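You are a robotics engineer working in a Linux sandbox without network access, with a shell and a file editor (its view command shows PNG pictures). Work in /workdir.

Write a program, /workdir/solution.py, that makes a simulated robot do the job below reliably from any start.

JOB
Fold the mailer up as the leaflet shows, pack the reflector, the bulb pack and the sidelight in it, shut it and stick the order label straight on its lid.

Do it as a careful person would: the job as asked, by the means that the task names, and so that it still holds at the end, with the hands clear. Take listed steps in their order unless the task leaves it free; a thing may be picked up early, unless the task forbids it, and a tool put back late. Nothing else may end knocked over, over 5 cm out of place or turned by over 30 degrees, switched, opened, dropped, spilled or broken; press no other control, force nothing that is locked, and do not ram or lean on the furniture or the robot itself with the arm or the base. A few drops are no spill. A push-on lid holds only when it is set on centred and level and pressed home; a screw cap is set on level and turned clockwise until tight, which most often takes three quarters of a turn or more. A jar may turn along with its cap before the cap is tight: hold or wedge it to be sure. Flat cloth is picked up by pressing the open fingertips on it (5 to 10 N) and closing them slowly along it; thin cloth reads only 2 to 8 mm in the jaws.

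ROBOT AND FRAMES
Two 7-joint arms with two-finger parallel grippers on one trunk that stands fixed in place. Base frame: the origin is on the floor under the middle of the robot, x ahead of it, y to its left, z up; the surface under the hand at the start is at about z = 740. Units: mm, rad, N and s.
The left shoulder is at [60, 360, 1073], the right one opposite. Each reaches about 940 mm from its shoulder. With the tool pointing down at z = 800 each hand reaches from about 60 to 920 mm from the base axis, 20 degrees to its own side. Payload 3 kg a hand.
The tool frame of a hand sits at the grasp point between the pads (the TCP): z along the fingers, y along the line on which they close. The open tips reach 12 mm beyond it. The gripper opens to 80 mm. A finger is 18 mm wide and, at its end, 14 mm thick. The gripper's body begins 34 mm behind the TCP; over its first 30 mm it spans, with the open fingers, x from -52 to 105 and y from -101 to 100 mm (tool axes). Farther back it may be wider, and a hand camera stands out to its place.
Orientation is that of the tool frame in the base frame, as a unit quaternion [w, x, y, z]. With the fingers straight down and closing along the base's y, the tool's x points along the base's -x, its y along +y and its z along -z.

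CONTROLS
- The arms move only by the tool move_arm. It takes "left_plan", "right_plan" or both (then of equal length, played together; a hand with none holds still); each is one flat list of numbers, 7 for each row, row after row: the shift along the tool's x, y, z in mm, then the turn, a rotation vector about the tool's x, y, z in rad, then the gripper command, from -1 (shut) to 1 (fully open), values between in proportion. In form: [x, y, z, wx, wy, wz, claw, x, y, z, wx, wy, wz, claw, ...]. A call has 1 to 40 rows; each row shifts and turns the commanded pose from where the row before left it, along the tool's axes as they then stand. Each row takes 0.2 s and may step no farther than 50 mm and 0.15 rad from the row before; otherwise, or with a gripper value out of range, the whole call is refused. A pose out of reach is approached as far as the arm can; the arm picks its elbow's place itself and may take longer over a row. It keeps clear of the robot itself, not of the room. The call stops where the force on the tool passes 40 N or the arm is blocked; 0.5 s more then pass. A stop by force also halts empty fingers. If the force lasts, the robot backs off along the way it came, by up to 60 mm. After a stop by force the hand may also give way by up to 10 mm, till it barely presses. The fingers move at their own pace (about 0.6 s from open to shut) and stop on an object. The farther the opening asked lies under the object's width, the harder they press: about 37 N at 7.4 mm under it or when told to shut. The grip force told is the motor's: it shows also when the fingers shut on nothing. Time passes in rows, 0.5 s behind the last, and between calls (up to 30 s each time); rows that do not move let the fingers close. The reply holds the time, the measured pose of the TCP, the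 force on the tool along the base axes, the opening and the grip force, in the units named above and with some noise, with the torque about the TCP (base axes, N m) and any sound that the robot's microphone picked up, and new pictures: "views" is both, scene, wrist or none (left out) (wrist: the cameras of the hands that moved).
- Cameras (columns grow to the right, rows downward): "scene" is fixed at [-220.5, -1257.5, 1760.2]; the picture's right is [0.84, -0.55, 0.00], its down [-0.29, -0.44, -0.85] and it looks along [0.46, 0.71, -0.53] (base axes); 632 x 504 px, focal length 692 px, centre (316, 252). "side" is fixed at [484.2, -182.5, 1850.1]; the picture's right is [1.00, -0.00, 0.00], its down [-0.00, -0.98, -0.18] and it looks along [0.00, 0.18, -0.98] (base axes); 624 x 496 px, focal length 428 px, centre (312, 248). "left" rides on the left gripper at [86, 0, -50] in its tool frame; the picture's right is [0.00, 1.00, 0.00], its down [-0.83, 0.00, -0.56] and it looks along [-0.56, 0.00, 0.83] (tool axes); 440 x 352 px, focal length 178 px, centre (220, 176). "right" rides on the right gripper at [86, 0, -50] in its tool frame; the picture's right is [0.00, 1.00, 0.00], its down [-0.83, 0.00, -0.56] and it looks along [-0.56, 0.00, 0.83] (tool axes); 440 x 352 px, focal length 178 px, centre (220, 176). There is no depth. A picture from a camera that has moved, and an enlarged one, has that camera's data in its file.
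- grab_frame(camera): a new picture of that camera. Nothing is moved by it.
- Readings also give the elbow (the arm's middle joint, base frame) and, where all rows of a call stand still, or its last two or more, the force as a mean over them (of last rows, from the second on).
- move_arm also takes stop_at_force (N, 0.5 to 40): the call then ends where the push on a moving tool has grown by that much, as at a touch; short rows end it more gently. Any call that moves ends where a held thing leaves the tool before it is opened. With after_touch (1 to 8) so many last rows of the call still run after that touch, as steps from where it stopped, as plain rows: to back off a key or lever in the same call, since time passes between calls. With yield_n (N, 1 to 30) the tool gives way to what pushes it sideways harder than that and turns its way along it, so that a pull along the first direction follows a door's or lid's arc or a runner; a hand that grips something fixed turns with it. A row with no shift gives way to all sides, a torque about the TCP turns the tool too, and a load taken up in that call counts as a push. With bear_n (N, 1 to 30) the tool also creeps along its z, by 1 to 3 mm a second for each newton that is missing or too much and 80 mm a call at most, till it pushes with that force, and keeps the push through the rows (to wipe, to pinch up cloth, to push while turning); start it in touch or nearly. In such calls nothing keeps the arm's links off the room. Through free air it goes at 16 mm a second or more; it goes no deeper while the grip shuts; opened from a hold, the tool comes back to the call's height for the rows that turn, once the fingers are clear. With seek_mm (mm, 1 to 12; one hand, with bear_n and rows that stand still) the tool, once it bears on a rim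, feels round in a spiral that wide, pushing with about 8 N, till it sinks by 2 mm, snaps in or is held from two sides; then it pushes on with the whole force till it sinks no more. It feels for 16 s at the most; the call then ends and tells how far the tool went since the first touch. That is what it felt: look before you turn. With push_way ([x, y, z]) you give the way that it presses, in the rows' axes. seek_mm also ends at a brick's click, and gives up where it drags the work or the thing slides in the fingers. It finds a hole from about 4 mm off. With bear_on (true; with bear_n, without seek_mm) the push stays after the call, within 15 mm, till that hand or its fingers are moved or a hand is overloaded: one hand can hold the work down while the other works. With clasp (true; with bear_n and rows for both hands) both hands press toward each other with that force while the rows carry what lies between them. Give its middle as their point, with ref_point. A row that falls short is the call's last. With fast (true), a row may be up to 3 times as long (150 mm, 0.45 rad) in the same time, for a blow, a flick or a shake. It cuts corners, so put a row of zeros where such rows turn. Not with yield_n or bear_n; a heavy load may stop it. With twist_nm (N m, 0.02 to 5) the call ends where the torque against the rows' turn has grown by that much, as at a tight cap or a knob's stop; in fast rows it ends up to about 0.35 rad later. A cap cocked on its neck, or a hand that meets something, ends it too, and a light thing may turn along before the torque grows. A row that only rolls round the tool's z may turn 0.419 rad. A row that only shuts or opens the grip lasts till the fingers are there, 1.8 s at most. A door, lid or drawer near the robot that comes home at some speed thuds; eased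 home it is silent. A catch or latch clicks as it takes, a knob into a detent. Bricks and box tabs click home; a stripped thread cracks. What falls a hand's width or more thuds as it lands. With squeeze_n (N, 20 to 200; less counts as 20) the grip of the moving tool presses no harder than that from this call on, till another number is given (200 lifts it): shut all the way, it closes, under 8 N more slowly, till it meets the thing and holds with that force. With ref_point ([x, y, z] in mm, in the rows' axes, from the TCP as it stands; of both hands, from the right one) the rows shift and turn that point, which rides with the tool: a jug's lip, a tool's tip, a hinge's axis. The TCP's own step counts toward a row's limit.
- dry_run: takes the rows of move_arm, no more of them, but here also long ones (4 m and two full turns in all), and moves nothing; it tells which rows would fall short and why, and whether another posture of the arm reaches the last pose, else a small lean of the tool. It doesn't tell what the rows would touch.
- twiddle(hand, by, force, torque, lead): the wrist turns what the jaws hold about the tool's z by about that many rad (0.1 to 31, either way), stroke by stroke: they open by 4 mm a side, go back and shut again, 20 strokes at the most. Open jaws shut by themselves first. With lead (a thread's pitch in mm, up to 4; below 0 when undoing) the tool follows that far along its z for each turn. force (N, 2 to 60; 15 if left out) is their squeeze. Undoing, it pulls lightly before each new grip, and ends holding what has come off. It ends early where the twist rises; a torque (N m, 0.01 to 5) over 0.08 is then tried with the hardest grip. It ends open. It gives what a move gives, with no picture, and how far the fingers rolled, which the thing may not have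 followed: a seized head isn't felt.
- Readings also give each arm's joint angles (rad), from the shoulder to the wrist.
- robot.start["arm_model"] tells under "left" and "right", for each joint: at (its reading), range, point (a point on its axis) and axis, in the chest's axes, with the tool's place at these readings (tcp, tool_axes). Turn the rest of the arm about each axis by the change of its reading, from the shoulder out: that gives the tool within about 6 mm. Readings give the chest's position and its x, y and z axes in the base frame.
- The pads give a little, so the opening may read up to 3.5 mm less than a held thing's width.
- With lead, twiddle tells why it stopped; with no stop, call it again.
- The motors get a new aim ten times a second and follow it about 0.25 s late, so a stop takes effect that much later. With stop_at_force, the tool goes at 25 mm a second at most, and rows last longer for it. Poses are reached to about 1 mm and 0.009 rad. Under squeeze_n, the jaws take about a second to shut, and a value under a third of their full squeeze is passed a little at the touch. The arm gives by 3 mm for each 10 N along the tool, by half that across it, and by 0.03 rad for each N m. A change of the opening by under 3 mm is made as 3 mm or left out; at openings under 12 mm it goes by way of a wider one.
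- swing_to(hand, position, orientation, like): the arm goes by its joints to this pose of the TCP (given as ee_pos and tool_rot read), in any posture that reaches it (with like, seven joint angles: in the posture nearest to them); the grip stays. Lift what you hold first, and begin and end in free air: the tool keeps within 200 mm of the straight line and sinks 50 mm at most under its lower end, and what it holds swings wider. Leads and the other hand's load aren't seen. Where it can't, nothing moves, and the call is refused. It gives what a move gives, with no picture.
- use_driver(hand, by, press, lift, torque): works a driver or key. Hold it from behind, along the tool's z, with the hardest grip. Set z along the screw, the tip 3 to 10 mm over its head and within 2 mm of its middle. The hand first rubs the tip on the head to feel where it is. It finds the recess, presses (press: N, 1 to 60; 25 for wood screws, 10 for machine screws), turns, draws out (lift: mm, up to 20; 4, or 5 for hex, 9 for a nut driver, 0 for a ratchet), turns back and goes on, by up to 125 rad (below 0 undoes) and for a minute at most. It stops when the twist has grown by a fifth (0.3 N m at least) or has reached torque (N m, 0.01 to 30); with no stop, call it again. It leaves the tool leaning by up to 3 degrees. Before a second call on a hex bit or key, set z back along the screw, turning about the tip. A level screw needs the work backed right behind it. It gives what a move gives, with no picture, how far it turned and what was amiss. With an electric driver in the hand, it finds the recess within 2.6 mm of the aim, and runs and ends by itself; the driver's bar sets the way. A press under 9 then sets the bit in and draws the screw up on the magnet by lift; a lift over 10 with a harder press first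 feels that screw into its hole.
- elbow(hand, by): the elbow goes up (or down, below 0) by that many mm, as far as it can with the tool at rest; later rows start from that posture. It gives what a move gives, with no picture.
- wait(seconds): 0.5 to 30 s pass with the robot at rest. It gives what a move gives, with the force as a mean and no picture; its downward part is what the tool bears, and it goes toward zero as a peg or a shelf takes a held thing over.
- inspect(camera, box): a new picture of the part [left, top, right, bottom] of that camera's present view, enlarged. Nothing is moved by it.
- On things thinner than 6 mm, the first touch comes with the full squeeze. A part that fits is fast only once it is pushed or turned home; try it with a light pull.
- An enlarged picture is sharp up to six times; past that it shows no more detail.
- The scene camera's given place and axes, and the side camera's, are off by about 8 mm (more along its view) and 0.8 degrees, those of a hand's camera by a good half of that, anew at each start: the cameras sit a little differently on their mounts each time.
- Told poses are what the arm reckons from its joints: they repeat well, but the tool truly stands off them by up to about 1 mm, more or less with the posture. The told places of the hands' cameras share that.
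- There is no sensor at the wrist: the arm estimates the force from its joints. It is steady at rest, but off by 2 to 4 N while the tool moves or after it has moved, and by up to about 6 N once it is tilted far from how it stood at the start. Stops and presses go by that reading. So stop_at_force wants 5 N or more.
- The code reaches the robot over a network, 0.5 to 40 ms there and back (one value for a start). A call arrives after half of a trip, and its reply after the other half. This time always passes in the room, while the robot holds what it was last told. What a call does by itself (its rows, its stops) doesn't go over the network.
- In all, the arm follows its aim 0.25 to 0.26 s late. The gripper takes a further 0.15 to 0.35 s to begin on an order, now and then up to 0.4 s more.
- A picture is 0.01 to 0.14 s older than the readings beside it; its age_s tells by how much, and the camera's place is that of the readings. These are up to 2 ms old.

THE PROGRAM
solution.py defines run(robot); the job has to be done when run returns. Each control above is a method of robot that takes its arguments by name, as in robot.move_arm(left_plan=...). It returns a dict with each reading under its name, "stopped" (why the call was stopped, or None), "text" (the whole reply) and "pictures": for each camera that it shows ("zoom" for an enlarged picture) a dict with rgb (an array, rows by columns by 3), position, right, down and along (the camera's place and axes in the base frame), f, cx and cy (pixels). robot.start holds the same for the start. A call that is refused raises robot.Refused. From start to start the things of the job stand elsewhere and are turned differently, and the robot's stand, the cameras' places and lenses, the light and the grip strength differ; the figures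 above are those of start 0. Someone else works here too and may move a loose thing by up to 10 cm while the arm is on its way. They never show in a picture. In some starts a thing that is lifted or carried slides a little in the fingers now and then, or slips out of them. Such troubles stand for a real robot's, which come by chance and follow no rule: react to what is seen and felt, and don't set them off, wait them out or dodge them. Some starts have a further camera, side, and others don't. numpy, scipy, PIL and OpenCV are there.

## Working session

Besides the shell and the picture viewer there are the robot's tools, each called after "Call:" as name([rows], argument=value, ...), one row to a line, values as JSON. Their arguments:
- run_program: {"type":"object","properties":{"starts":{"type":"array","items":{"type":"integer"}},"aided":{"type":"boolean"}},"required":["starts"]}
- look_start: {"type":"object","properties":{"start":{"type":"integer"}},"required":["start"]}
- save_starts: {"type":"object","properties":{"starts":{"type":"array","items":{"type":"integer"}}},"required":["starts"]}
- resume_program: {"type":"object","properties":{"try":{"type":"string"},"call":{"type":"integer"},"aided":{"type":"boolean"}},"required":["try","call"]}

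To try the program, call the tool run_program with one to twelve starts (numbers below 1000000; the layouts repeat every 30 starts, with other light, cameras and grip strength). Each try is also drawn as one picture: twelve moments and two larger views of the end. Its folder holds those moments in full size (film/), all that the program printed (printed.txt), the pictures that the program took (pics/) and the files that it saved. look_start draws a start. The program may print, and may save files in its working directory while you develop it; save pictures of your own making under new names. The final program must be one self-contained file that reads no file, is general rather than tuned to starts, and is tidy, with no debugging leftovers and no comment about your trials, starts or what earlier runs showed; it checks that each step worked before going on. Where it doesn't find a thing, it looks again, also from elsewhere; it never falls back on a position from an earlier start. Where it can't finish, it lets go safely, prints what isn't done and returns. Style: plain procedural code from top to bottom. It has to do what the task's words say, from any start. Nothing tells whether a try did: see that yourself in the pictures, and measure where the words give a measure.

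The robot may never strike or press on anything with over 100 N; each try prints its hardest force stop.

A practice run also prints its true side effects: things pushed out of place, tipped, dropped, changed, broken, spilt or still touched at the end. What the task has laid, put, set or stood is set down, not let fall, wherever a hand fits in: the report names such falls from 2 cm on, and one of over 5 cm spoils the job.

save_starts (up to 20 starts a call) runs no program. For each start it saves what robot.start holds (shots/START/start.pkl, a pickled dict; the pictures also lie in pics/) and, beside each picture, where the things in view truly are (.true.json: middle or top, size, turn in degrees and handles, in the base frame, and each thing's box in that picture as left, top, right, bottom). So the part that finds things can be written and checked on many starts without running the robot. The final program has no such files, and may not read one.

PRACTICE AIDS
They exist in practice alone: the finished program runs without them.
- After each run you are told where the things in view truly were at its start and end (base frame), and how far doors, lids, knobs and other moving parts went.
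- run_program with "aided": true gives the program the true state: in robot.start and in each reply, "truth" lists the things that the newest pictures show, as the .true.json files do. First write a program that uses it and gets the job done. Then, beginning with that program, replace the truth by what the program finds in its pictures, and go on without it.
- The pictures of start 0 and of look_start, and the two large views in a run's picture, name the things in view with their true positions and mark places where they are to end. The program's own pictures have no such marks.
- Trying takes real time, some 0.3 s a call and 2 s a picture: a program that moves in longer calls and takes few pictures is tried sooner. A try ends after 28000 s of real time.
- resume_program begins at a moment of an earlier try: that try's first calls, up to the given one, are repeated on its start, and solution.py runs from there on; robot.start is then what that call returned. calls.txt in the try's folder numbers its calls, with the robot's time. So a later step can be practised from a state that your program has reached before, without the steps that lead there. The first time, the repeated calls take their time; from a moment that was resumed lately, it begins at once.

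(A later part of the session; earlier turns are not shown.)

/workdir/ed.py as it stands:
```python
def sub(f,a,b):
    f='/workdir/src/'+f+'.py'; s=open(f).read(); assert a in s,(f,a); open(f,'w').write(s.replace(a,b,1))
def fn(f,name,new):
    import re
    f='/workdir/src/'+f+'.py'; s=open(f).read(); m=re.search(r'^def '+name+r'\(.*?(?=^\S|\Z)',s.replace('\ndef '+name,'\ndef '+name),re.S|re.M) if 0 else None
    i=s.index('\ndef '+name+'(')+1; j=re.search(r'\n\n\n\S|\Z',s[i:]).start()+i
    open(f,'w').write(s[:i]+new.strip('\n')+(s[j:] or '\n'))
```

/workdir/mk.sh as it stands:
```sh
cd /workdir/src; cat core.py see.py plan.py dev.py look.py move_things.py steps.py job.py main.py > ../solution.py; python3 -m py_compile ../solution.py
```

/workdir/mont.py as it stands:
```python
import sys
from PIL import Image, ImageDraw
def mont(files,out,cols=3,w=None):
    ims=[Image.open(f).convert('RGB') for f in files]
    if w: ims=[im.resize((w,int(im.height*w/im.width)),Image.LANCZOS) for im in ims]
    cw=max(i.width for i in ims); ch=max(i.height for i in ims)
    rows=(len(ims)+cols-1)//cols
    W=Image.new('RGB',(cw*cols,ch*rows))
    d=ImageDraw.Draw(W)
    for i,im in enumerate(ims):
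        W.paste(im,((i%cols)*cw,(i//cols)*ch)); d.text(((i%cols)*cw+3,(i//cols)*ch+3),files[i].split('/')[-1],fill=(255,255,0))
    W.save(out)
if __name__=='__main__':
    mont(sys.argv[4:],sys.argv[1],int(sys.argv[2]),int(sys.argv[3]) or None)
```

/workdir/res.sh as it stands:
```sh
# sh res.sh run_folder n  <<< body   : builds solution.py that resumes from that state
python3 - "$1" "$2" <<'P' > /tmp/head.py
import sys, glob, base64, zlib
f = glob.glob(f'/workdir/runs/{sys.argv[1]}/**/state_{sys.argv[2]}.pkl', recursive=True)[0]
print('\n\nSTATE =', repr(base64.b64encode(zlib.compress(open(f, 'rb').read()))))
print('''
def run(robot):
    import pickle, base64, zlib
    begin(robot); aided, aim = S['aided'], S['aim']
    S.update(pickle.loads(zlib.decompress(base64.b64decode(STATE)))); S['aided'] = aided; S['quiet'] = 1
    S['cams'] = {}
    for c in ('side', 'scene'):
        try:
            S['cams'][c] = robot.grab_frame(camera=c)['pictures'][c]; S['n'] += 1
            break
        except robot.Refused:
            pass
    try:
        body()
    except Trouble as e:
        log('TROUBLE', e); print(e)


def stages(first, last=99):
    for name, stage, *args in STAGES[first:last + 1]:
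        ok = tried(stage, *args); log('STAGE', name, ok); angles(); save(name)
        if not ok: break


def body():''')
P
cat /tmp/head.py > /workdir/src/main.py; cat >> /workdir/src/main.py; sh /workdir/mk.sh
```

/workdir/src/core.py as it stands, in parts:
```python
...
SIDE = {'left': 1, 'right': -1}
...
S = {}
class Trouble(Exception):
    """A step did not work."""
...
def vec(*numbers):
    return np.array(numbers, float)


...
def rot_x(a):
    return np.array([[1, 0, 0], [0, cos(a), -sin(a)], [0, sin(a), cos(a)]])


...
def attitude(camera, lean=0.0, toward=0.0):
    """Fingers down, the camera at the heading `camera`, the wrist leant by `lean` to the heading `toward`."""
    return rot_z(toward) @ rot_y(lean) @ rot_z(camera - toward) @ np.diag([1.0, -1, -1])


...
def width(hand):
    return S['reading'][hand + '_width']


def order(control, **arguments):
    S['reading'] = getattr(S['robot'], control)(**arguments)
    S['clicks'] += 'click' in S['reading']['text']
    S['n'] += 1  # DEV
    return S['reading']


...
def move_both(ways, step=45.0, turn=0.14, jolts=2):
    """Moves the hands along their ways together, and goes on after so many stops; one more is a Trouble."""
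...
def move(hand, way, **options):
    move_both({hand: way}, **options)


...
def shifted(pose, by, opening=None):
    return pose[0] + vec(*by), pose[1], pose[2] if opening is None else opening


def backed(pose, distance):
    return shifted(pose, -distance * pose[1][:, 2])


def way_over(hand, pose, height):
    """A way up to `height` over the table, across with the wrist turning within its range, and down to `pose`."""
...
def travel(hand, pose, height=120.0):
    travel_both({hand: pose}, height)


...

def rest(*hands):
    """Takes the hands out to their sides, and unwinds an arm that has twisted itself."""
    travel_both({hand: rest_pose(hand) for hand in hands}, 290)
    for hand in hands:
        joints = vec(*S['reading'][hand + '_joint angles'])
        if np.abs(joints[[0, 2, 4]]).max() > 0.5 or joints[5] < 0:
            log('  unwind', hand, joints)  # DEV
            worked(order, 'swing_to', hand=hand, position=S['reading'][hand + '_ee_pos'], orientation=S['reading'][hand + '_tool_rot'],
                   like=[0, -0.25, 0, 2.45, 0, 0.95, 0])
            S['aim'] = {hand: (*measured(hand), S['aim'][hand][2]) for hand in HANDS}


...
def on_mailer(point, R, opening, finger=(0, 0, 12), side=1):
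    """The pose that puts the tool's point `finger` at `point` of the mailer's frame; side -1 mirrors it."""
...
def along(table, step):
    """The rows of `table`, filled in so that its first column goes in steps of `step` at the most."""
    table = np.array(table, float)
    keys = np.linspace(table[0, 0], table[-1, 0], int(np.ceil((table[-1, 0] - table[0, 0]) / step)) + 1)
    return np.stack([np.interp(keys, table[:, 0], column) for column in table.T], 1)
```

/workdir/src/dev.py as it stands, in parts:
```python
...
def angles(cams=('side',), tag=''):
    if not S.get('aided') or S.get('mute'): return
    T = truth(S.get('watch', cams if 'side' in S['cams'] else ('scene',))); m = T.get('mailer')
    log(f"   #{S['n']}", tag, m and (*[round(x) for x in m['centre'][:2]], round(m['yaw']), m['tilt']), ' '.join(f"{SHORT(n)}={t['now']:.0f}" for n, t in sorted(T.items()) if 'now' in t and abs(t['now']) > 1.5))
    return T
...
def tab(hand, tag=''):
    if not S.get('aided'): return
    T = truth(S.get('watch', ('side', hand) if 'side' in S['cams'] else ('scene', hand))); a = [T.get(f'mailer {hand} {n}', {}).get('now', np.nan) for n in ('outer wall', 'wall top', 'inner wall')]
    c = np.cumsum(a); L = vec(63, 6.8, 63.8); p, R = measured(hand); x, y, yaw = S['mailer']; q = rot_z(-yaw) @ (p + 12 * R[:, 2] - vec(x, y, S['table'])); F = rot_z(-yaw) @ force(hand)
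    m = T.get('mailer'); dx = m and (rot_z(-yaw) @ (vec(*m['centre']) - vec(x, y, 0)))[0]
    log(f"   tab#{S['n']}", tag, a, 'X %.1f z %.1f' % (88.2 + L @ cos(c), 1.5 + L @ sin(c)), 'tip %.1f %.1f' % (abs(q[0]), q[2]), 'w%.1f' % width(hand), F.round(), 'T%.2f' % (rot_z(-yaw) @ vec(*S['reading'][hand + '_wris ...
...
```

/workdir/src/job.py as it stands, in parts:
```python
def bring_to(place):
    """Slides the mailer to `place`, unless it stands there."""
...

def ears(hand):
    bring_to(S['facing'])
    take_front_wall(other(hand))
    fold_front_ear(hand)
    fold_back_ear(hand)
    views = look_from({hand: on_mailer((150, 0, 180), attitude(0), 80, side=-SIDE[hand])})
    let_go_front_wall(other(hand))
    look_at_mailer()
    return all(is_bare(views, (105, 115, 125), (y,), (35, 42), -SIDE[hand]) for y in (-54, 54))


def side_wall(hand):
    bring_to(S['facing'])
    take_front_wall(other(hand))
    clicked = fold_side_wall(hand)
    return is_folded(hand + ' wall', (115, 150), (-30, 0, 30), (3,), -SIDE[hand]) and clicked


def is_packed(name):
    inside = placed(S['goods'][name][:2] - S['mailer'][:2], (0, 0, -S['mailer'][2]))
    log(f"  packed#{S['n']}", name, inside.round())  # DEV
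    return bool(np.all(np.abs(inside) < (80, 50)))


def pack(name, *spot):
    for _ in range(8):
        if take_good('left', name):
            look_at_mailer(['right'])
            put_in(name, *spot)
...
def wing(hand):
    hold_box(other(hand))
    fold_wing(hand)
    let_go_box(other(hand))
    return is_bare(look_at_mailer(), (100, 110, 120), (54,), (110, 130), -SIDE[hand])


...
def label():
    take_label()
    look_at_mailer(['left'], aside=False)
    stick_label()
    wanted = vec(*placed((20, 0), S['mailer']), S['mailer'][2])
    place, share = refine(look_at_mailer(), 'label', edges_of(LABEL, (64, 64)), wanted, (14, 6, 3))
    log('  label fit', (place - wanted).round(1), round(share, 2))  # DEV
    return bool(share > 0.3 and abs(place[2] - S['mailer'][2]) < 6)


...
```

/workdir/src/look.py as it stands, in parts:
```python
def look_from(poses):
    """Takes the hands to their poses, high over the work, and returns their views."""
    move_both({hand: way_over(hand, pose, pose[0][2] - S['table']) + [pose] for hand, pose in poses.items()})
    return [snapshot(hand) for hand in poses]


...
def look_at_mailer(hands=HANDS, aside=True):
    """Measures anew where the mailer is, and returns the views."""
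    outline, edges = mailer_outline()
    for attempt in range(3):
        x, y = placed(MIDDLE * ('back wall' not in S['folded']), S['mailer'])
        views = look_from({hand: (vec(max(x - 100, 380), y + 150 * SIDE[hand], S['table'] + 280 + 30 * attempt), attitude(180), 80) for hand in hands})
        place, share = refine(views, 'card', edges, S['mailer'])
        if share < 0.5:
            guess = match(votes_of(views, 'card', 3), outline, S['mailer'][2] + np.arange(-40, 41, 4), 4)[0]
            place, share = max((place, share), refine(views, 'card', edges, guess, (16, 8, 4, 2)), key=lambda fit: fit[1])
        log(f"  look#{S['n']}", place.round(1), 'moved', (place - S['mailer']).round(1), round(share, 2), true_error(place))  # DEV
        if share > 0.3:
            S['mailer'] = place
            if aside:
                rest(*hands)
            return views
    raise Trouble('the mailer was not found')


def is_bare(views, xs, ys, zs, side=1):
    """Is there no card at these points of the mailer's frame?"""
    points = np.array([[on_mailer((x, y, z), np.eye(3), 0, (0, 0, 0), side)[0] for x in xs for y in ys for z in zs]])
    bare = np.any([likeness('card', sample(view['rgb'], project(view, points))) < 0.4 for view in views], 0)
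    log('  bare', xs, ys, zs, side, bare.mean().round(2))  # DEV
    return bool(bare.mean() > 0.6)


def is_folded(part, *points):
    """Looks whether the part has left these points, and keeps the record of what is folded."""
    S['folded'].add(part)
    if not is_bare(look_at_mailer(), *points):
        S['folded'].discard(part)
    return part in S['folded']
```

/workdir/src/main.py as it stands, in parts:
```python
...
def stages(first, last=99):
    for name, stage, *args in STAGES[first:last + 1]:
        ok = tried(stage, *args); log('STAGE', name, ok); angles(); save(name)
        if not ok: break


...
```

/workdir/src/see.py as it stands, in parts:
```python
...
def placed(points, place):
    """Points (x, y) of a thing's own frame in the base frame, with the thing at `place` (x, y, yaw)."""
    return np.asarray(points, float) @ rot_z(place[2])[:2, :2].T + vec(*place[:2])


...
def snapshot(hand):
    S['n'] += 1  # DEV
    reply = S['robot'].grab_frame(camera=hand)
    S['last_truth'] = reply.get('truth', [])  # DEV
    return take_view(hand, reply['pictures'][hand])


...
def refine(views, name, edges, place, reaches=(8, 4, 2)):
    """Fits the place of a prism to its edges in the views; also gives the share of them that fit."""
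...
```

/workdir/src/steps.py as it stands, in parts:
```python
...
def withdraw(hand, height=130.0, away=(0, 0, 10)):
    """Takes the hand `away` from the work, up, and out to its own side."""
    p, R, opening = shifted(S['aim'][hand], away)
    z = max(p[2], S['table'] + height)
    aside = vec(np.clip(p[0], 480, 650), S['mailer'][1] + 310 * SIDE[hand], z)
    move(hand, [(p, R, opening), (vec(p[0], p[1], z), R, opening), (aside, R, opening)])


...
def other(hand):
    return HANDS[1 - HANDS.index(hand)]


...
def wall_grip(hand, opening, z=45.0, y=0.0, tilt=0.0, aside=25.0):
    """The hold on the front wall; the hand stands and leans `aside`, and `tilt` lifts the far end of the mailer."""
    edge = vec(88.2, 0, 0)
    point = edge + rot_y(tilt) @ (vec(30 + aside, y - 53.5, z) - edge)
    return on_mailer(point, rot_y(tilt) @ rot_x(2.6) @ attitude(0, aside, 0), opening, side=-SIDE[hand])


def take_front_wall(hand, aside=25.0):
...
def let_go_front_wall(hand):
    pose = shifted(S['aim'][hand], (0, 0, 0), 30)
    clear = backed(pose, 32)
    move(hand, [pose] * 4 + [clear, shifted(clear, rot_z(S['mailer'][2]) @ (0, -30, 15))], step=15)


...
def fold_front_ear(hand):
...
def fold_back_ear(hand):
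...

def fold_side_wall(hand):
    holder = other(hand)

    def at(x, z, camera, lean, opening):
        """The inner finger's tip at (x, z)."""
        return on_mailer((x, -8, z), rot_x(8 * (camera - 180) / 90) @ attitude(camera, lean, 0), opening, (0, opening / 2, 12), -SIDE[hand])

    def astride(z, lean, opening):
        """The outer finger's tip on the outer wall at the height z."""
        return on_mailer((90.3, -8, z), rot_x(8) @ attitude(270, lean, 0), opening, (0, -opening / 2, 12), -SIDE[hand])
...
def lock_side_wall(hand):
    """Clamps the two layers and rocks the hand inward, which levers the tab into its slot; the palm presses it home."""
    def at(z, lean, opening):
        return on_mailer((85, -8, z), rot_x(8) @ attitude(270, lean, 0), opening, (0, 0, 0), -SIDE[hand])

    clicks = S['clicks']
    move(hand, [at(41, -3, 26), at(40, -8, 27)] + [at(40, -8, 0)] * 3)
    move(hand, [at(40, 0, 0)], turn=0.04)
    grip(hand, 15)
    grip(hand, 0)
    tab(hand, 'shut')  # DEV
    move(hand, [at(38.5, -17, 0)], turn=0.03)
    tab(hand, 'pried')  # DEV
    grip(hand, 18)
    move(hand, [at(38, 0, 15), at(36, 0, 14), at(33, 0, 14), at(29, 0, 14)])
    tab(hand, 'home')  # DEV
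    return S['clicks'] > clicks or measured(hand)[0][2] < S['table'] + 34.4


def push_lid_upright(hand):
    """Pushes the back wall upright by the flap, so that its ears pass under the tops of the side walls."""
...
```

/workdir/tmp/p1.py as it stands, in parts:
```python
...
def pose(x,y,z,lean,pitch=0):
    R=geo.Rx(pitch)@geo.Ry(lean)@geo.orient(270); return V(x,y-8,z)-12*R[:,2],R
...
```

Call:
resume_program(try="080_start2", call=190, aided=true)

```text
start 2: the program ran to its end; ended at 574 s after 80 calls; force stops 7, the hardest at 54 N; side effects: none; picture: runs/081_start2/film.png
truly, at the start (base frame, mm): mailer middle [535.0, -46.0, 741.0], turned 162.0 degrees; reflector middle [494.0, 191.0, 748.0], turned 9.0 degrees; mailer inside top [534.0, -50.0, 743.0], turned 162.0 degrees; bulb pack middle [643.0, 165.0, 748.0], turned 16.0 degrees; sidelight middle [467.0, 394.0, 748.0], turned -1.0 degrees; order label middle [614.0, -418.0, 816.0], turned -87.0 degrees; mailer left lid wing middle [579.0, -233.0, 741.0], turned to 0.0 degrees (shut 90.0, open 0.0); mailer lid middle [484.0, -203.0, 741.0], turned to -0.0 degrees (shut 90.0, open 0.0); mailer tuck flap middle [460.0, -276.0, 741.0], turned to -0.0 degrees (shut 90.0, open 0.0); mailer left back ear middle [612.0, -157.0, 741.0], turned to 0.0 degrees (shut 90.0, open 0.0); label feeder middle [668.0, -416.0, 777.0], turned -87.0 degrees; mailer back wall middle [509.0, -125.0, 741.0], turned to -0.0 degrees (shut 90.0, open 0.0); mailer right lid wing middle [389.0, -172.0, 741.0], turned to 0.0 degrees (shut 90.0, open 0.0); mailer left outer wall middle [649.0, -83.0, 741.0], turned to -0.0 degrees (shut 90.0, open 0.0); mailer left wall top middle [682.0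, -94.0, 741.0], turned to -0.0 degrees (shut 90.0, open 0.0); mailer left inner wall middle [714.0, -104.0, 741.0], turned to -0.0 degrees (shut 90.0, open 0.0)
truly, at the end (base frame, mm): mailer middle [484.0, 17.0, 741.0], turned -90.0 degrees; reflector middle [678.0, 300.0, 748.0], turned 0.0 degrees; mailer inside top [488.0, 17.0, 743.0], turned -90.0 degrees; bulb pack middle [782.0, 270.0, 748.0], turned 0.0 degrees; sidelight middle [468.0, 435.0, 748.0], turned -2.0 degrees; order label middle [614.0, -418.0, 816.0], turned -87.0 degrees; mailer left inner wall middle [485.0, 131.0, 826.0], turned to -1.7 degrees (shut 90.0, open 0.0); mailer left lid wing middle [569.0, 116.0, 850.0], turned to 0.1 degrees (shut 90.0, open 0.0); mailer right lid wing middle [568.0, -84.0, 850.0], turned to 0.0 degrees (shut 90.0, open 0.0); mailer left wall top middle [485.0, 143.0, 794.0], turned to 61.7 degrees (shut 90.0, open 0.0); label feeder middle [668.0, -416.0, 777.0], turned -87.0 degrees; mailer right inner wall middle [483.0, -172.0, 744.0], turned to 0.9 degrees (shut 90.0, open 0.0); mailer right wall top middle [483.0, -138.0, 742.0], turned to 0.9 degrees (shut 90.0, open 0.0); mailer left outer wall middle [485.0, 125.0, 766.0], turned to 51.2 degrees (shut 90.0, open 0.0); mailer left back ear middle [524.0, 105.0, 777.0], turned to 81.6 degrees (shut 90.0, open 0.0); mailer right back ear middle [523.0, -72.0, 777.0], turned to 81.1 degrees (shut 90.0, open 0.0)
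truly, parts that move: mailer left lid wing turns from 90 (shut) to 0 (open) degrees: 0 at the start, 0 to 0.1 on the way, 0.1 at the end; mailer lid turns from 90 (shut) to 0 (open) degrees: -0 at the start, -0 to 10.4 on the way, 0.8 at the end; mailer tuck flap turns from 90 (shut) to 0 (open) degrees: -0 at the start, -0 to 47.5 on the way, 24.4 at the end; mailer left back ear turns from 90 (shut) to 0 (open) degrees: 0 at the start, -4.7 to 138.4 on the way, 81.6 at the end; mailer back wall turns from 90 (shut) to 0 (open) degrees: -0 at the start, -0 to 137.9 on the way, 72.9 at the end; mailer right lid wing turns from 90 (shut) to 0 (open) degrees: 0 at the start, 0 to 0 on the way, 0 at the end; mailer left outer wall turns from 90 (shut) to 0 (open) degrees: -0 at the start, -0 to 90.5 on the way, 51.2 at the end; mailer left wall top turns from 90 (shut) to 0 (open) degrees: -0 at the start, -0.3 to 112.4 on the way, 61.7 at the end
side_wall: test abort
side_wall: the arm met something
side_wall: the arm met something
```

```bash
cd /workdir && grep -v "drift\|lab#" runs/081_start2/log.txt | cut -c1-170; ls runs/081_start2/pics | grep zoom.png | tr '\n' ' '
```

```text
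    shot#197 ([491.0, 28.0, 752.0], -89.0, 7) bw=66 fw=88 rbe=81 rfe=92 row=7
    shot#200 ([491.0, 29.0, 742.0], -89.0, 0) fw=88 lbe=82 lfe=91 liw=8 low=18 lwt=9 rbe=81 rfe=92
    shot#202 ([491.0, 29.0, 742.0], -89.0, 0) fw=88 lbe=90 lfe=92 liw=12 low=90 lwt=39 rbe=81 rfe=92
    shot#204 ([491.0, 29.0, 741.0], -89.0, 0) bw=67 fw=87 lbe=90 lfe=92 liw=10 low=90 lwt=39 rfe=92
    shot#207 ([488.0, 23.0, 742.0], -90.0, 0) fw=85 lbe=90 lfe=91 liw=8 low=90 lwt=36 l=4 tf=25
#208 t459 l p -73 -9 39 e -0.9 0.5 -0.4 F 4 0 4 w34 
TROUBLE side_wall test abort
FAILED side_wall ('left',)
    shot#211 ([485.0, 29.0, 742.0], -92.0, 0) bw=91 fw=86 lbe=89 lfe=90 liw=62 low=89 lwt=98 l=2 tf=25
  unwind left [ 1.11 -0.62 -1.06  2.47 -0.61  1.1   0.45]
  look#222 [480.5  19.7 -90. ] moved [-10.8  -9.9  -1.1] 0.63 ('err', array([2.3, 1.5]), np.float64(-0.0))
    shot#228 ([480.0, 21.0, 753.0], -90.0, 7) bw=76 fw=87 low=52 lwt=58 rbe=81 rfe=92 row=6
#230 t505 r p 55 -54 45 e -0.1 0.5 -1.8 F 4 -4 3 w3 
    shot#231 ([480.0, 21.0, 741.0], -90.0, 0) fw=88 lbe=82 lfe=89 liw=34 low=52 lwt=58 rbe=81 rfe=92
#232 t511 l p -88 -4 88 e 12.9 -1.1 -13.9 F -1 1 10 w48 stopped in row 28 (left hand): the force on the tool passed its limit at 41
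#232 t511 r p 56 -53 45 e -1.3 -0.3 -1.6 F 5 -3 0 w3 stopped in row 28 (left hand): the force on the tool passed its limit at 41
#233 t512 l p -90 -4 87 e 14.7 -1.6 -12.7 F -3 -2 9 w48 stopped in row 2 (left hand): the force on the tool passed its limit at 48 
#233 t512 r p 57 -53 45 e -2.4 -0.3 -1.8 F 1 -2 -2 w3 stopped in row 2 (left hand): the force on the tool passed its limit at 48 
#234 t513 l p -89 -3 86 e 14.0 -2.1 -11.9 F -2 -2 10 w48 stopped in row 2 (left hand): the force on the tool passed its limit at 46 
#234 t513 r p 58 -53 45 e -3.3 -0.3 -1.9 F 3 -1 -1 w3 stopped in row 2 (left hand): the force on the tool passed its limit at 46 
TROUBLE side_wall the arm met something
FAILED side_wall ('left',)
    shot#235 ([481.0, 17.0, 742.0], -91.0, 0) fw=88 lbe=83 lfe=89 liw=-4 low=59 lwt=105 rbe=81 rfe=92
#236 t514 l p -91 -4 86 e 1.6 0.4 -0.2 F -6 -4 13 w63 
  look#245 [483.5  15.9 -90.3] moved [ 2.9 -3.8 -0.3] 0.62 ('err', array([2.1, 1.5]), np.float64(-0.3))
    shot#251 ([483.0, 17.0, 753.0], -90.0, 7) bw=74 fw=87 lfe=89 low=51 lwt=62 rbe=81 rfe=92 row=7
#253 t547 r p 55 -54 44 e 0.2 0.8 -1.4 F 1 -3 5 w3 
    shot#254 ([483.0, 18.0, 742.0], -90.0, 0) fw=87 lbe=76 lfe=89 liw=-2 low=51 lwt=62 rbe=81 rfe=92
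#255 t554 l p -85 -5 87 e 10.0 -0.8 -13.1 F -0 1 7 w48 stopped in row 28 (left hand): the force on the tool passed its limit at 42
#255 t554 r p 56 -54 45 e -0.7 0.6 -1.8 F 3 -2 -4 w3 stopped in row 28 (left hand): the force on the tool passed its limit at 42
#256 t555 l p -82 -5 87 e 7.1 -0.7 -12.4 F -0 -3 8 w40 stopped in row 2 (left hand): the force on the tool passed its limit at 54 
#256 t555 r p 56 -53 45 e -0.6 -0.2 -1.7 F 0 -3 -3 w3 stopped in row 2 (left hand): the force on the tool passed its limit at 54 
#257 t556 l p -83 -4 87 e 8.4 -1.3 -12.3 F -2 0 6 w42 stopped in row 2 (left hand): the force on the tool passed its limit at 53 
#257 t556 r p 56 -54 45 e -1.2 0.1 -1.7 F 2 -2 -2 w3 stopped in row 2 (left hand): the force on the tool passed its limit at 53 
TROUBLE side_wall the arm met something
FAILED side_wall ('left',)
    shot#258 ([484.0, 16.0, 742.0], -91.0, 0) fw=87 lbe=85 lfe=89 liw=-4 low=78 lwt=69 rbe=81 rfe=92
#259 t557 l p -85 -5 89 e 1.4 0.4 -2.6 F -4 -4 18 w55 
  look#268 [485.8  14.8 -90.4] moved [ 2.3 -1.1 -0.1] 0.62 ('err', array([2.2, 1.8]), np.float64(-0.4))
STAGE the left side wall False
    shot#270 ([484.0, 17.0, 741.0], -90.0, 0) lbe=82 liw=-2 low=51 lwt=62 rbe=81
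SAVE the left side wall n=270 {'folded': {'front wall', 'back wall'}, 'mailer': [485.82, 14.8, -90.42]}
236_zoom.png 239_zoom.png 241_zoom.png 243_zoom.png 246_zoom.png 251_zoom.png 269_zoom.png 272_zoom.png 277_zoom.png 294_zoom.png 297_zoom.png 301_zoom.png 314_zoom.png 
```

```bash
cd /workdir && python3 mont.py tmp/o.png 3 420 runs/081_start2/pics/{241,251,269,272,277,301}_zoom.png
```

```text
(no output)
```

View /workdir/tmp/o.png

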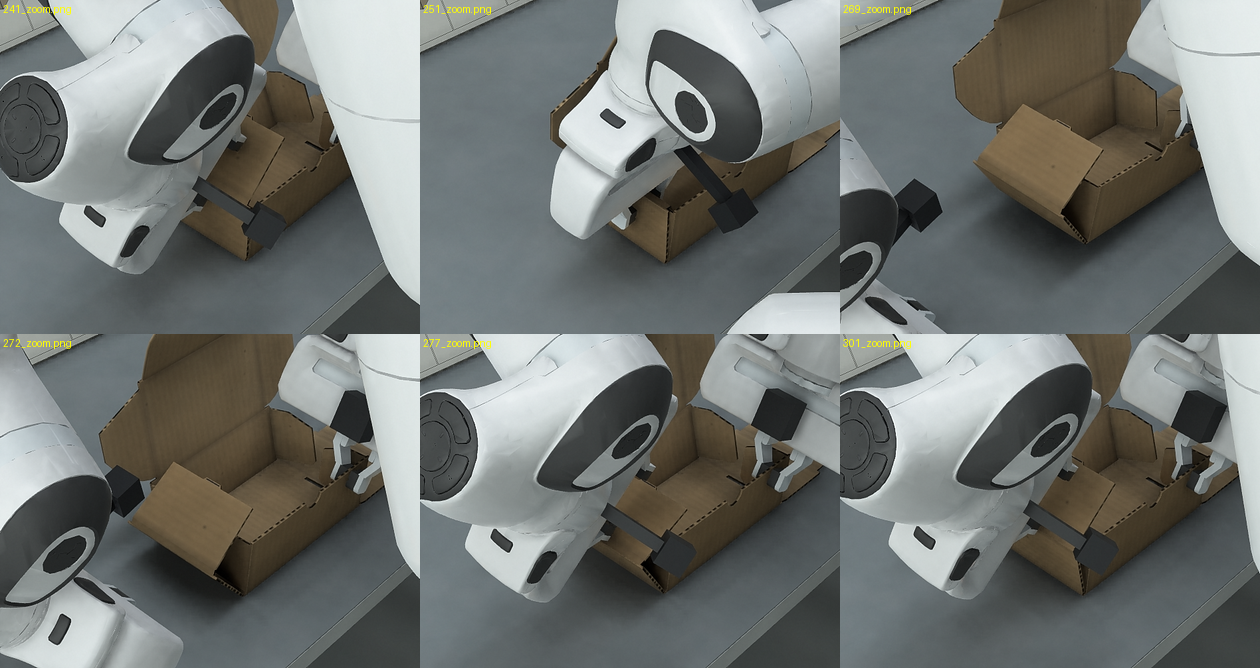

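```bash
cd /workdir && python3 - <<'E'
from ed import *
sub('look', '''    """Takes the hands to their poses, high over the work, and returns their views."""
    move_both({hand: way_over(hand, pose, pose[0][2] - S['table']) + [pose] for hand, pose in poses.items()})
    return [snapshot(hand) for hand in poses]''', '''    """Takes the hands to their poses, high over the work, and returns their views."""
    move_both({hand: way_over(hand, pose, pose[0][2] - S['table']) + [pose] for hand, pose in poses.items()})
    S['views'] = [snapshot(hand) for hand in poses]
    return S['views']''')
sub('look', '"""Measures anew where the mailer is, and returns the views."""', '"""Measures anew where the mailer is."""')
sub('look', "                rest(*hands)\n            return views\n", "                rest(*hands)\n            return\n")
sub('look', '''def is_bare(views, xs, ys, zs, side=1):
    """Is there no card at these points of the mailer's frame?"""''', '''def is_bare(xs, ys, zs, side=1):
    """Did the last look show no card at these points of the mailer's frame?"""''')
sub('look', "< 0.4 for view in views], 0)", "< 0.4 for view in S['views']], 0)")
sub('look', "    if not is_bare(look_at_mailer(), *points):", "    look_at_mailer()\n    if not is_bare(*points):")
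fn('job', 'ears', '''
def ears(hand):
    bring_to(S['facing'])
    take_front_wall(other(hand))
    fold_front_ear(hand)
    fold_back_ear(hand)
    look_from({hand: on_mailer((150, 0, 180), attitude(0), 80, side=-SIDE[hand])})
    turned_in = all(is_bare((105, 115, 125), (y,), (35, 42), -SIDE[hand]) for y in (-54, 54))
    let_go_front_wall(other(hand))
    look_at_mailer()
    return turned_in
''')
sub('job', "    return is_bare(look_at_mailer(), (100,", "    look_at_mailer()\n    return is_bare((100,")
sub('job', """    wanted = vec(*placed((20, 0), S['mailer']), S['mailer'][2])
    place, share = refine(look_at_mailer(), """, """    look_at_mailer()
    wanted = vec(*placed((20, 0), S['mailer']), S['mailer'][2])
    place, share = refine(S['views'], """)
fn('steps', 'fold_side_wall', '''
def curl_side_wall(hand):
    """Gets under the side wall while the other hand tilts the mailer, and ends astride the upright outer wall."""
    holder = other(hand)

    def at(x, z, camera=270, lean=50, opening=49):
        """The inner finger's tip at (x, z)."""
        return on_mailer((x, -8, z), rot_x(8 * (camera - 180) / 90) @ attitude(camera, lean, 0), opening, (0, opening / 2, 12), -SIDE[hand])

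    arched = is_bare((195, 210), (-30, 0, 30), (3,), -SIDE[hand])
    if arched:
        travel(hand, at(170, 84), 240)
        move(hand, [at(130, 80), at(92, 80), at(75, 88), at(59, 93)], step=6)
        return
    travel(hand, at(245, 20, 180, 48, 0), 240)
    move(holder, [wall_grip(holder, 0, tilt=7)], turn=0.03)
    angles()  # DEV
    move(hand, [at(235, 11, 180, 48, 0), at(202, 11, 180, 48, 0)], step=12)
    move_both({hand: [at(202 - k, 11 + 5.5 * k, 180, 49, 0) for k in range(1, 6)],
               holder: [wall_grip(holder, 0, 45 - 0.4 * k, tilt=7 - 1.4 * k) for k in range(1, 6)]})
    angles()  # DEV
    curl = along([(0, 197, 38, 180, 50, 0), (4, 178, 64, 180, 50, 0), (8, 157, 84, 200, 50, 0), (14, 135, 93, 240, 50, 0),
                  (19, 110, 96, 270, 50, 0), (23, 90, 99, 270, 50, 49), (27, 59, 93, 270, 50, 49)], 1)
    move(hand, [at(*row[1:]) for row in curl])


def roll_side_wall(hand):
    """Rolls the hand upright astride the outer wall, which turns the inner wall down into the box."""
    roll = along([(0, 55, 50, 49), (6, 42, 35, 45), (11, 37, 20, 38), (15, 32, 8, 30.5), (18, 29, 0, 23)], 1)
    way = [on_mailer((90.3, -8, z), rot_x(8) @ attitude(270, lean, 0), opening, (0, -opening / 2, 12), -SIDE[hand])
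           for _, z, lean, opening in roll]
    move(hand, way[:14])
    order('wait', seconds=5)
    move(hand, way[14:])
''')
fn('job', 'side_wall', '''
def side_wall(hand):
    holder = other(hand)
    bring_to(S['facing'])
    take_front_wall(holder)
    curl_side_wall(hand)
    angles()  # DEV
    let_go_front_wall(holder)
    push_lid_upright(holder)
    roll_side_wall(hand)
    locked = any(lock_side_wall(hand) for _ in range(4))
    move(hand, [shifted(backed(S['aim'][hand], 70), (0, 0, 0), 22)], step=15)
    move(holder, [shifted(S['aim'][holder], (20, 0, 70))])
    withdraw(holder, 260)
    withdraw(hand, 250, (0, 60 * SIDE[hand], 10))
    return is_folded(hand + ' wall', (115, 150), (-30, 0, 30), (3,), -SIDE[hand]) and locked
''')
E
sh res.sh 080_start2 190 <<'E'
    real = lock_side_wall
    def abort(hand):
        globals()['lock_side_wall'] = real
        raise Trouble('test abort')
    globals()['lock_side_wall'] = abort
    look_at_mailer()
    stages(6, 6)
    globals()['lock_side_wall'] = lambda hand: (real(hand) if 0 else abort(hand))
    real2 = roll_side_wall
    def abort2(hand):
        globals()['roll_side_wall'] = real2; globals()['lock_side_wall'] = real
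        raise Trouble('test abort')
    globals()['roll_side_wall'] = abort2
    stages(7, 7)
E
```

```text
(no output)
```

Call:
resume_program(try="080_start2", call=190, aided=true)

```text
start 2: the program ran to its end; ended at 777 s after 184 calls; force stops 7, the hardest at 45 N; side effects: none; picture: runs/082_start2/film.png
truly, at the start (base frame, mm): mailer middle [535.0, -46.0, 741.0], turned 162.0 degrees; reflector middle [494.0, 191.0, 748.0], turned 9.0 degrees; mailer inside top [534.0, -50.0, 743.0], turned 162.0 degrees; bulb pack middle [643.0, 165.0, 748.0], turned 16.0 degrees; sidelight middle [467.0, 394.0, 748.0], turned -1.0 degrees; order label middle [614.0, -418.0, 816.0], turned -87.0 degrees; mailer left lid wing middle [579.0, -233.0, 741.0], turned to 0.0 degrees (shut 90.0, open 0.0); mailer lid middle [484.0, -203.0, 741.0], turned to -0.0 degrees (shut 90.0, open 0.0); mailer tuck flap middle [460.0, -276.0, 741.0], turned to -0.0 degrees (shut 90.0, open 0.0); mailer left back ear middle [612.0, -157.0, 741.0], turned to 0.0 degrees (shut 90.0, open 0.0); label feeder middle [668.0, -416.0, 777.0], turned -87.0 degrees; mailer back wall middle [509.0, -125.0, 741.0], turned to -0.0 degrees (shut 90.0, open 0.0); mailer right lid wing middle [389.0, -172.0, 741.0], turned to 0.0 degrees (shut 90.0, open 0.0); mailer left outer wall middle [649.0, -83.0, 741.0], turned to -0.0 degrees (shut 90.0, open 0.0); mailer left wall top middle [682.0, -94.0, 741.0], turned to -0.0 degrees (shut 90.0, open 0.0); mailer left inner wall middle [714.0, -104.0, 741.0], turned to -0.0 degrees (shut 90.0, open 0.0)
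truly, at the end (base frame, mm): mailer middle [475.0, 124.0, 741.0], turned -81.0 degrees; reflector middle [678.0, 300.0, 748.0], turned 0.0 degrees; mailer inside top [479.0, 124.0, 743.0], turned -81.0 degrees; bulb pack middle [782.0, 270.0, 748.0], turned 0.0 degrees; sidelight middle [468.0, 435.0, 748.0], turned -2.0 degrees; order label middle [614.0, -418.0, 816.0], turned -87.0 degrees; mailer left lid wing middle [529.0, 234.0, 853.0], turned to -0.7 degrees (shut 90.0, open 0.0); mailer left inner wall middle [452.0, 266.0, 797.0], turned to 18.1 degrees (shut 90.0, open 0.0); mailer tuck flap middle [544.0, 135.0, 929.0], turned to 24.5 degrees (shut 90.0, open 0.0); mailer left wall top middle [452.0, 271.0, 763.0], turned to 65.3 degrees (shut 90.0, open 0.0); mailer left back ear middle [496.0, 216.0, 775.0], turned to 81.6 degrees (shut 90.0, open 0.0); mailer left outer wall middle [456.0, 241.0, 751.0], turned to 16.8 degrees (shut 90.0, open 0.0); mailer lid middle [544.0, 135.0, 853.0], turned to 1.4 degrees (shut 90.0, open 0.0); mailer left front ear middle [431.0, 202.0, 773.0], turned to 91.0 degrees (shut 90.0, open 0.0); mailer right inner wall middle [493.0, 14.0, 824.0], turned to 17.7 degrees (shut 90.0, open 0.0); label feeder middle [668.0, -416.0, 777.0], turned -87.0 degrees
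truly, parts that move: mailer left lid wing turns from 90 (shut) to 0 (open) degrees: 0 at the start, -0.8 to 0.1 on the way, -0.7 at the end; mailer lid turns from 90 (shut) to 0 (open) degrees: -0 at the start, -0 to 6.5 on the way, 1.4 at the end; mailer tuck flap turns from 90 (shut) to 0 (open) degrees: -0 at the start, -0 to 33.7 on the way, 24.5 at the end; mailer left back ear turns from 90 (shut) to 0 (open) degrees: 0 at the start, 0 to 93.2 on the way, 81.6 at the end; mailer back wall turns from 90 (shut) to 0 (open) degrees: -0 at the start, -0 to 91.8 on the way, 80.1 at the end; mailer right lid wing turns from 90 (shut) to 0 (open) degrees: 0 at the start, -1.8 to 0 on the way, -1.3 at the end; mailer left outer wall turns from 90 (shut) to 0 (open) degrees: -0 at the start, -0 to 90.4 on the way, 16.8 at the end; mailer left wall top turns from 90 (shut) to 0 (open) degrees: -0 at the start, -0.2 to 118.1 on the way, 65.3 at the end
side_wall: test abort
side_wall: the arm met something
side_wall: test abort
```

```bash
cd /workdir && grep -v "drift\|lab#" runs/082_start2/log.txt | cut -c1-150
```

```text
  look#194 [491.3  29.6 -88.9] moved [-0.  0. -0.] 1.0 ('err', array([0.4, 1.3]), np.float64(0.1))
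#196 t431 r p 71 -85 82 e 0.9 0.4 -1.1 F -0 -4 -4 w40 
  bare (195, 210) (-30, 0, 30) (3,) -1 0.0
   #200  (491, 29, -89, 7) bw=67 fw=87 rbe=81 rfe=92 row=7
#202 t442 r p 55 -54 45 e 0.1 0.2 -2.4 F 1 -3 6 w3 
   #203  (491, 29, -89, 0) fw=87 lbe=82 lfe=91 liw=8 low=18 lwt=9 rbe=81 rfe=92
   #205  (491, 29, -89, 0) fw=87 lbe=90 lfe=92 liw=12 low=90 lwt=38 rbe=81 rfe=92
   #209  (489, 22, -90, 0) fw=85 lbe=90 lfe=91 liw=8 low=90 lwt=35 l=4 tf=26
TROUBLE side_wall test abort
FAILED side_wall ('left',)
   #213  (487, 29, -92, 0) bw=91 fw=86 lbe=89 lfe=90 liw=63 low=89 lwt=98 l=2 tf=25
  unwind left [ 1.1  -0.62 -1.05  2.47 -0.61  1.1   0.45]
  look#224 [482.   19.  -90.1] moved [ -9.3 -10.7  -1.2] 0.63 ('err', array([2., 2.]), np.float64(-0.1))
  bare (195, 210) (-30, 0, 30) (3,) -1 1.0
   #230  (481, 20, -90, 0) fw=87 lbe=93 lfe=90 liw=35 low=90 lwt=56 rbe=81 rfe=92
   #234  (469, -24, -97, 15) bw=91 lbe=87 lfe=90 liw=35 low=50 lwt=56 l=4 tf=25
#235 t523 l p -71 -3 58 e -2.4 -5.8 -19.4 F 2 0 3 w34 stopped in row 14 (left hand): the force on the tool passed its limit at 41
#235 t523 r p 30 43 187 e -1.6 1.2 0.7 F -1 -2 -1 w0 stopped in row 14 (left hand): the force on the tool passed its limit at 41
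#236 t524 l p -73 -2 57 e 0.0 -6.4 -18.6 F 1 1 3 w34 stopped in row 2 (left hand): the force on the tool passed its limit at 43 
#236 t524 r p 28 43 189 e 0.0 0.9 -0.6 F -1 -3 1 w0 stopped in row 2 (left hand): the force on the tool passed its limit at 43 
#237 t525 l p -74 -2 57 e 1.0 -6.5 -18.4 F 1 2 5 w34 stopped in row 2 (left hand): the force on the tool passed its limit at 45 
#237 t525 r p 28 45 189 e -0.1 -0.8 -1.2 F 4 -3 -0 w0 stopped in row 2 (left hand): the force on the tool passed its limit at 45 
TROUBLE side_wall the arm met something
FAILED side_wall ('left',)
   #238  (453, -27, -104, 0) bw=88 fw=85 lbe=83 lfe=84 liw=40 low=43 lwt=78 l=2 tf=28
#242 t531 l p -75 -2 57 e 1.2 -0.2 0.5 F -1 -0 6 w50 
  look#248 [ 454.5  -29.2 -104.1] moved [-27.5 -48.2 -14. ] 0.59 ('err', array([1. , 0.8]), np.float64(-0.1))
  look#256 [492.2  29.2 -90. ] moved [2.2 0.  0. ] 0.62 ('err', array([0.8, 1.2]), np.float64(0.0))
  unwind left [ 0.5  -0.35 -0.51  2.5  -0.21  0.95  0.14]
  bare (195, 210) (-30, 0, 30) (3,) -1 1.0
   #263  (492, 29, -90, 0) fw=87 lbe=89 lfe=89 liw=35 low=88 lwt=58 rbe=81 rfe=92
#265 t586 r p 29 185 240 e -1.1 -0.0 -0.2 F 1 -5 -3 w0 
   #267  (476, -11, -95, 14) bw=92 lbe=88 lfe=89 liw=35 low=51 lwt=58 l=4 tf=26
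#268 t594 l p -74 -7 54 e 1.4 -1.6 -15.6 F 3 1 4 w34 stopped in row 14 (left hand): the force on the tool passed its limit at 41
#268 t594 r p 28 44 188 e 0.2 0.3 -0.0 F 1 -3 0 w0 stopped in row 14 (left hand): the force on the tool passed its limit at 41
#269 t596 l p -78 -5 52 e 4.6 -4.0 -13.6 F -0 2 7 w33 stopped in row 2 (left hand): the force on the tool passed its limit at 40 
#269 t596 r p 28 44 189 e 0.3 -0.3 -0.6 F -1 -3 0 w0 stopped in row 2 (left hand): the force on the tool passed its limit at 40 
#270 t597 l p -78 -5 50 e 4.1 -3.4 -11.6 F -12 1 33 w36 
#272 t603 l p -79 -3 51 e 3.8 -5.5 -18.1 F -3 1 8 w30 stopped in row 3 (left hand): the force on the tool passed its limit at 40 
#272 t603 r p 28 43 189 e -0.2 0.9 -0.7 F 1 -4 -2 w0 stopped in row 3 (left hand): the force on the tool passed its limit at 40 
#273 t604 l p -78 -3 47 e 1.8 -4.7 -16.6 F 1 0 1 w38 stopped in row 3 (left hand): the force on the tool passed its limit at 41 
#273 t604 r p 29 44 189 e -1.2 -0.5 -1.4 F 1 -3 -0 w0 stopped in row 3 (left hand): the force on the tool passed its limit at 41 
   tab#280 shut [4.4, 98.1, 26.3] X 109.6 z 62.7 tip 85.7 27.6 w0.0 [-1.  3.  0.] T-0.10 g24 clicks 0 box 66
#281 t614 l p -89 -6 30 e 0.8 -0.6 -2.8 F -1 -0 8 w0 
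   tab#283 pried [2.5, 93.4, 27.8] X 115.0 z 64.1 tip 89.2 29.9 w0.0 [-1. -0.  8.] T-0.52 g25 clicks 0 box 66
   tab#287 home [0.8, 118.1, 32.4] X 91.9 z 39.0 tip 85.6 18.0 w14.8 [0. 0. 3.] T-0.13 g0 clicks 0 box 68
  look#294 [462.1 -43.2 -98.3] moved [-30.1 -72.5  -8.3] 0.72 ('err', array([1.1, 1.2]), np.float64(-0.3))
  unwind left [ 1.26 -0.58 -1.04  2.46 -0.58  1.08  0.6 ]
  bare (115, 150) (-30, 0, 30) (3,) -1 0.5
FAILED side_wall ('left',)
   #297  (461, -42, -98, 0) liw=18 low=25 lwt=66 rbe=81 tf=24
  look#303 [462.1 -43.4 -98.3] moved [ 0.  -0.1 -0. ] 0.65 ('err', array([1.2, 1.3]), np.float64(-0.3))
STAGE the left side wall False
   #305  (461, -42, -98, 0) liw=18 low=25 lwt=66 rbe=81 tf=24
SAVE the left side wall n=305 {'folded': {'back wall', 'front wall'}, 'mailer': [462.07, -43.36, -98.34]}
  look#312 [491.7  29.8 -90.1] moved [ 1.7  0.6 -0.1] 0.62 ('err', array([1.2, 1.7]), np.float64(-0.1))
  bare (195, 210) (-30, 0, 30) (3,) 1 0.0
   #318  (491, 31, -90, 7) bw=75 fw=87 lbe=82 lfe=91 liw=18 low=24 lwt=66
#320 t677 l p -56 -54 45 e 0.6 0.6 -1.6 F -0 2 5 w3 
   #321  (491, 31, -90, 0) fw=87 lbe=82 lfe=91 liw=18 low=24 lwt=66 rfe=92 riw=8 row=18 rwt=9
#322 t684 r p 76 -5 75 e -1.0 -0.7 -0.4 F 2 -4 -4 w49 
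   #323  (492, 31, -90, 0) fw=87 lfe=91 liw=18 low=24 rbe=91 rfe=92 riw=12 row=90 rwt=36
   #327  (488, 41, -88, 0) fw=85 l=4 rbe=90 rfe=92 riw=7 row=90 rwt=31 tf=25
TROUBLE side_wall test abort
FAILED side_wall ('right',)
   #328  (488, 41, -88, 0) fw=85 l=4 rbe=90 rfe=92 riw=7 row=90 rwt=31 tf=25
  look#338 [487.2  44.3 -89.2] moved [-4.6 14.5  0.9] 0.36 ('err', array([61.7,  1.3]), np.float64(0.8))
  bare (195, 210) (-30, 0, 30) (3,) 1 1.0
   #344  (486, 107, -89, 0) bw=76 fw=87 lbe=81 lfe=91 rbe=83 rfe=92 row=69 rwt=18
   #348  (482, 118, -86, 19) bw=90 l=5 rbe=88 rfe=92 rlw=-2 row=62 rwt=18 tf=27
#352 t751 r p 85 -4 32 e 1.6 -2.3 -4.3 F -0 -1 8 w0 
   tab#357 shut [70.5, 87.9, 7.2] X 41.1 z 79.3 tip 85.4 28.2 w0.0 [-0.  0. -0.] T0.22 g25 clicks 0 box -80
#358 t757 r p 81 -7 38 e 6.6 0.4 -11.4 F -1 -13 24 w0 
   tab#360 pried [81.5, 72.0, 38.8] X 29.1 z 53.3 tip 81.1 38.3 w0.0 [ -1. -13.  24.] T2.47 g25 clicks 0 box -80
#361 t758 r p 81 -7 38 e 6.7 0.3 -11.4 F -5 -10 23 w18 
#362 t760 r p 84 -5 20 e 0.8 -1.3 -3.1 F -0 -2 7 w15 
   tab#364 home [68.8, 82.5, 27.3] X 41.2 z 65.1 tip 84.0 20.2 w15.0 [-0. -2.  7.] T0.64 g0 clicks 0 box -80
  look#371 [484.7  77.9 -80.3] moved [-2.4 33.6  8.9] 0.47 ('err', array([47.1,  1.9]), np.float64(0.7))
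  unwind right [ 1.3  -0.52 -1.02  2.45 -0.51  1.04  0.63]
  bare (115, 150) (-30, 0, 30) (3,) 1 1.0
STAGE the right side wall True
   #374  (475, 124, -81, 0) lbe=82 lfe=91 liw=18 low=17 lwt=65 riw=18 tf=24
SAVE the right side wall n=374 {'folded': {'back wall', 'right wall', 'front wall'}, 'mailer': [484.75, 77.88, -80.32]}
```

```bash
cd /workdir && python3 - <<'E'
from ed import *
sub('steps', """    arched = is_bare((195, 210), (-30, 0, 30), (3,), -SIDE[hand])
    if arched:
        travel(hand, at(170, 84), 240)
        move(hand, [at(130, 80), at(92, 80), at(75, 88), at(59, 93)], step=6)
        return
""", "")
sub('steps', "def at(x, z, camera=270, lean=50, opening=49):", "def at(x, z, camera, lean, opening):")
fn('steps', 'roll_side_wall', '''
def astride(hand, x, z, lean, opening):
    """The hand astride the outer wall, with the outer finger's tip at (x, z)."""
    return on_mailer((x, -8, z), rot_x(8) @ attitude(270, lean, 0), opening, (0, -opening / 2, 12), -SIDE[hand])


def fold_side_wall(hand):
    """Rolls the hand upright astride the outer wall, which turns the inner wall down into the box."""
    roll = along([(0, 55, 50, 49), (6, 42, 35, 45), (11, 37, 20, 38), (15, 32, 8, 30.5), (18, 29, 0, 23)], 1)
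    roll = [astride(hand, 90.3, *row[1:]) for row in roll]
    sprung_back = is_bare((195, 210), (-30, 0, 30), (3,), -SIDE[hand])
    if sprung_back:
        travel(hand, astride(hand, 200, 46, 50, 49), 240)
        move(hand, [astride(hand, x, z, 50, 49) for x, z in ((160, 42), (123, 42), (106, 50))] + roll[:10], step=6)
        roll = roll[10:]
    else:
        curl_side_wall(hand)
    angles()  # DEV
    let_go_front_wall(other(hand))
    push_lid_upright(other(hand))
    move(hand, roll[:-5])
    order('wait', seconds=5)
    move(hand, roll[-5:])
''')
sub('job', """    curl_side_wall(hand)
    angles()  # DEV
    let_go_front_wall(holder)
    push_lid_upright(holder)
    roll_side_wall(hand)
""", "    fold_side_wall(hand)\n")
sub('steps', """    tab(hand, 'shut')  # DEV
""", """    tab(hand, 'shut')  # DEV
    if width(hand) < 5:
        raise Trouble('the side wall is not in the fingers')
""")
E
sh res.sh 080_start2 190 <<'E'
    real = lock_side_wall
    def abort(hand):
        globals()['lock_side_wall'] = real
        raise Trouble('test abort')
    globals()['lock_side_wall'] = abort
    look_at_mailer()
    stages(6, 6)
    if 'left wall' not in S['folded']: return
    real2 = push_lid_upright
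    def abort2(hand):
        globals()['push_lid_upright'] = real2
        raise Trouble('test abort')
    globals()['push_lid_upright'] = abort2
    stages(7, 7)
E
```

```text
(no output)
```

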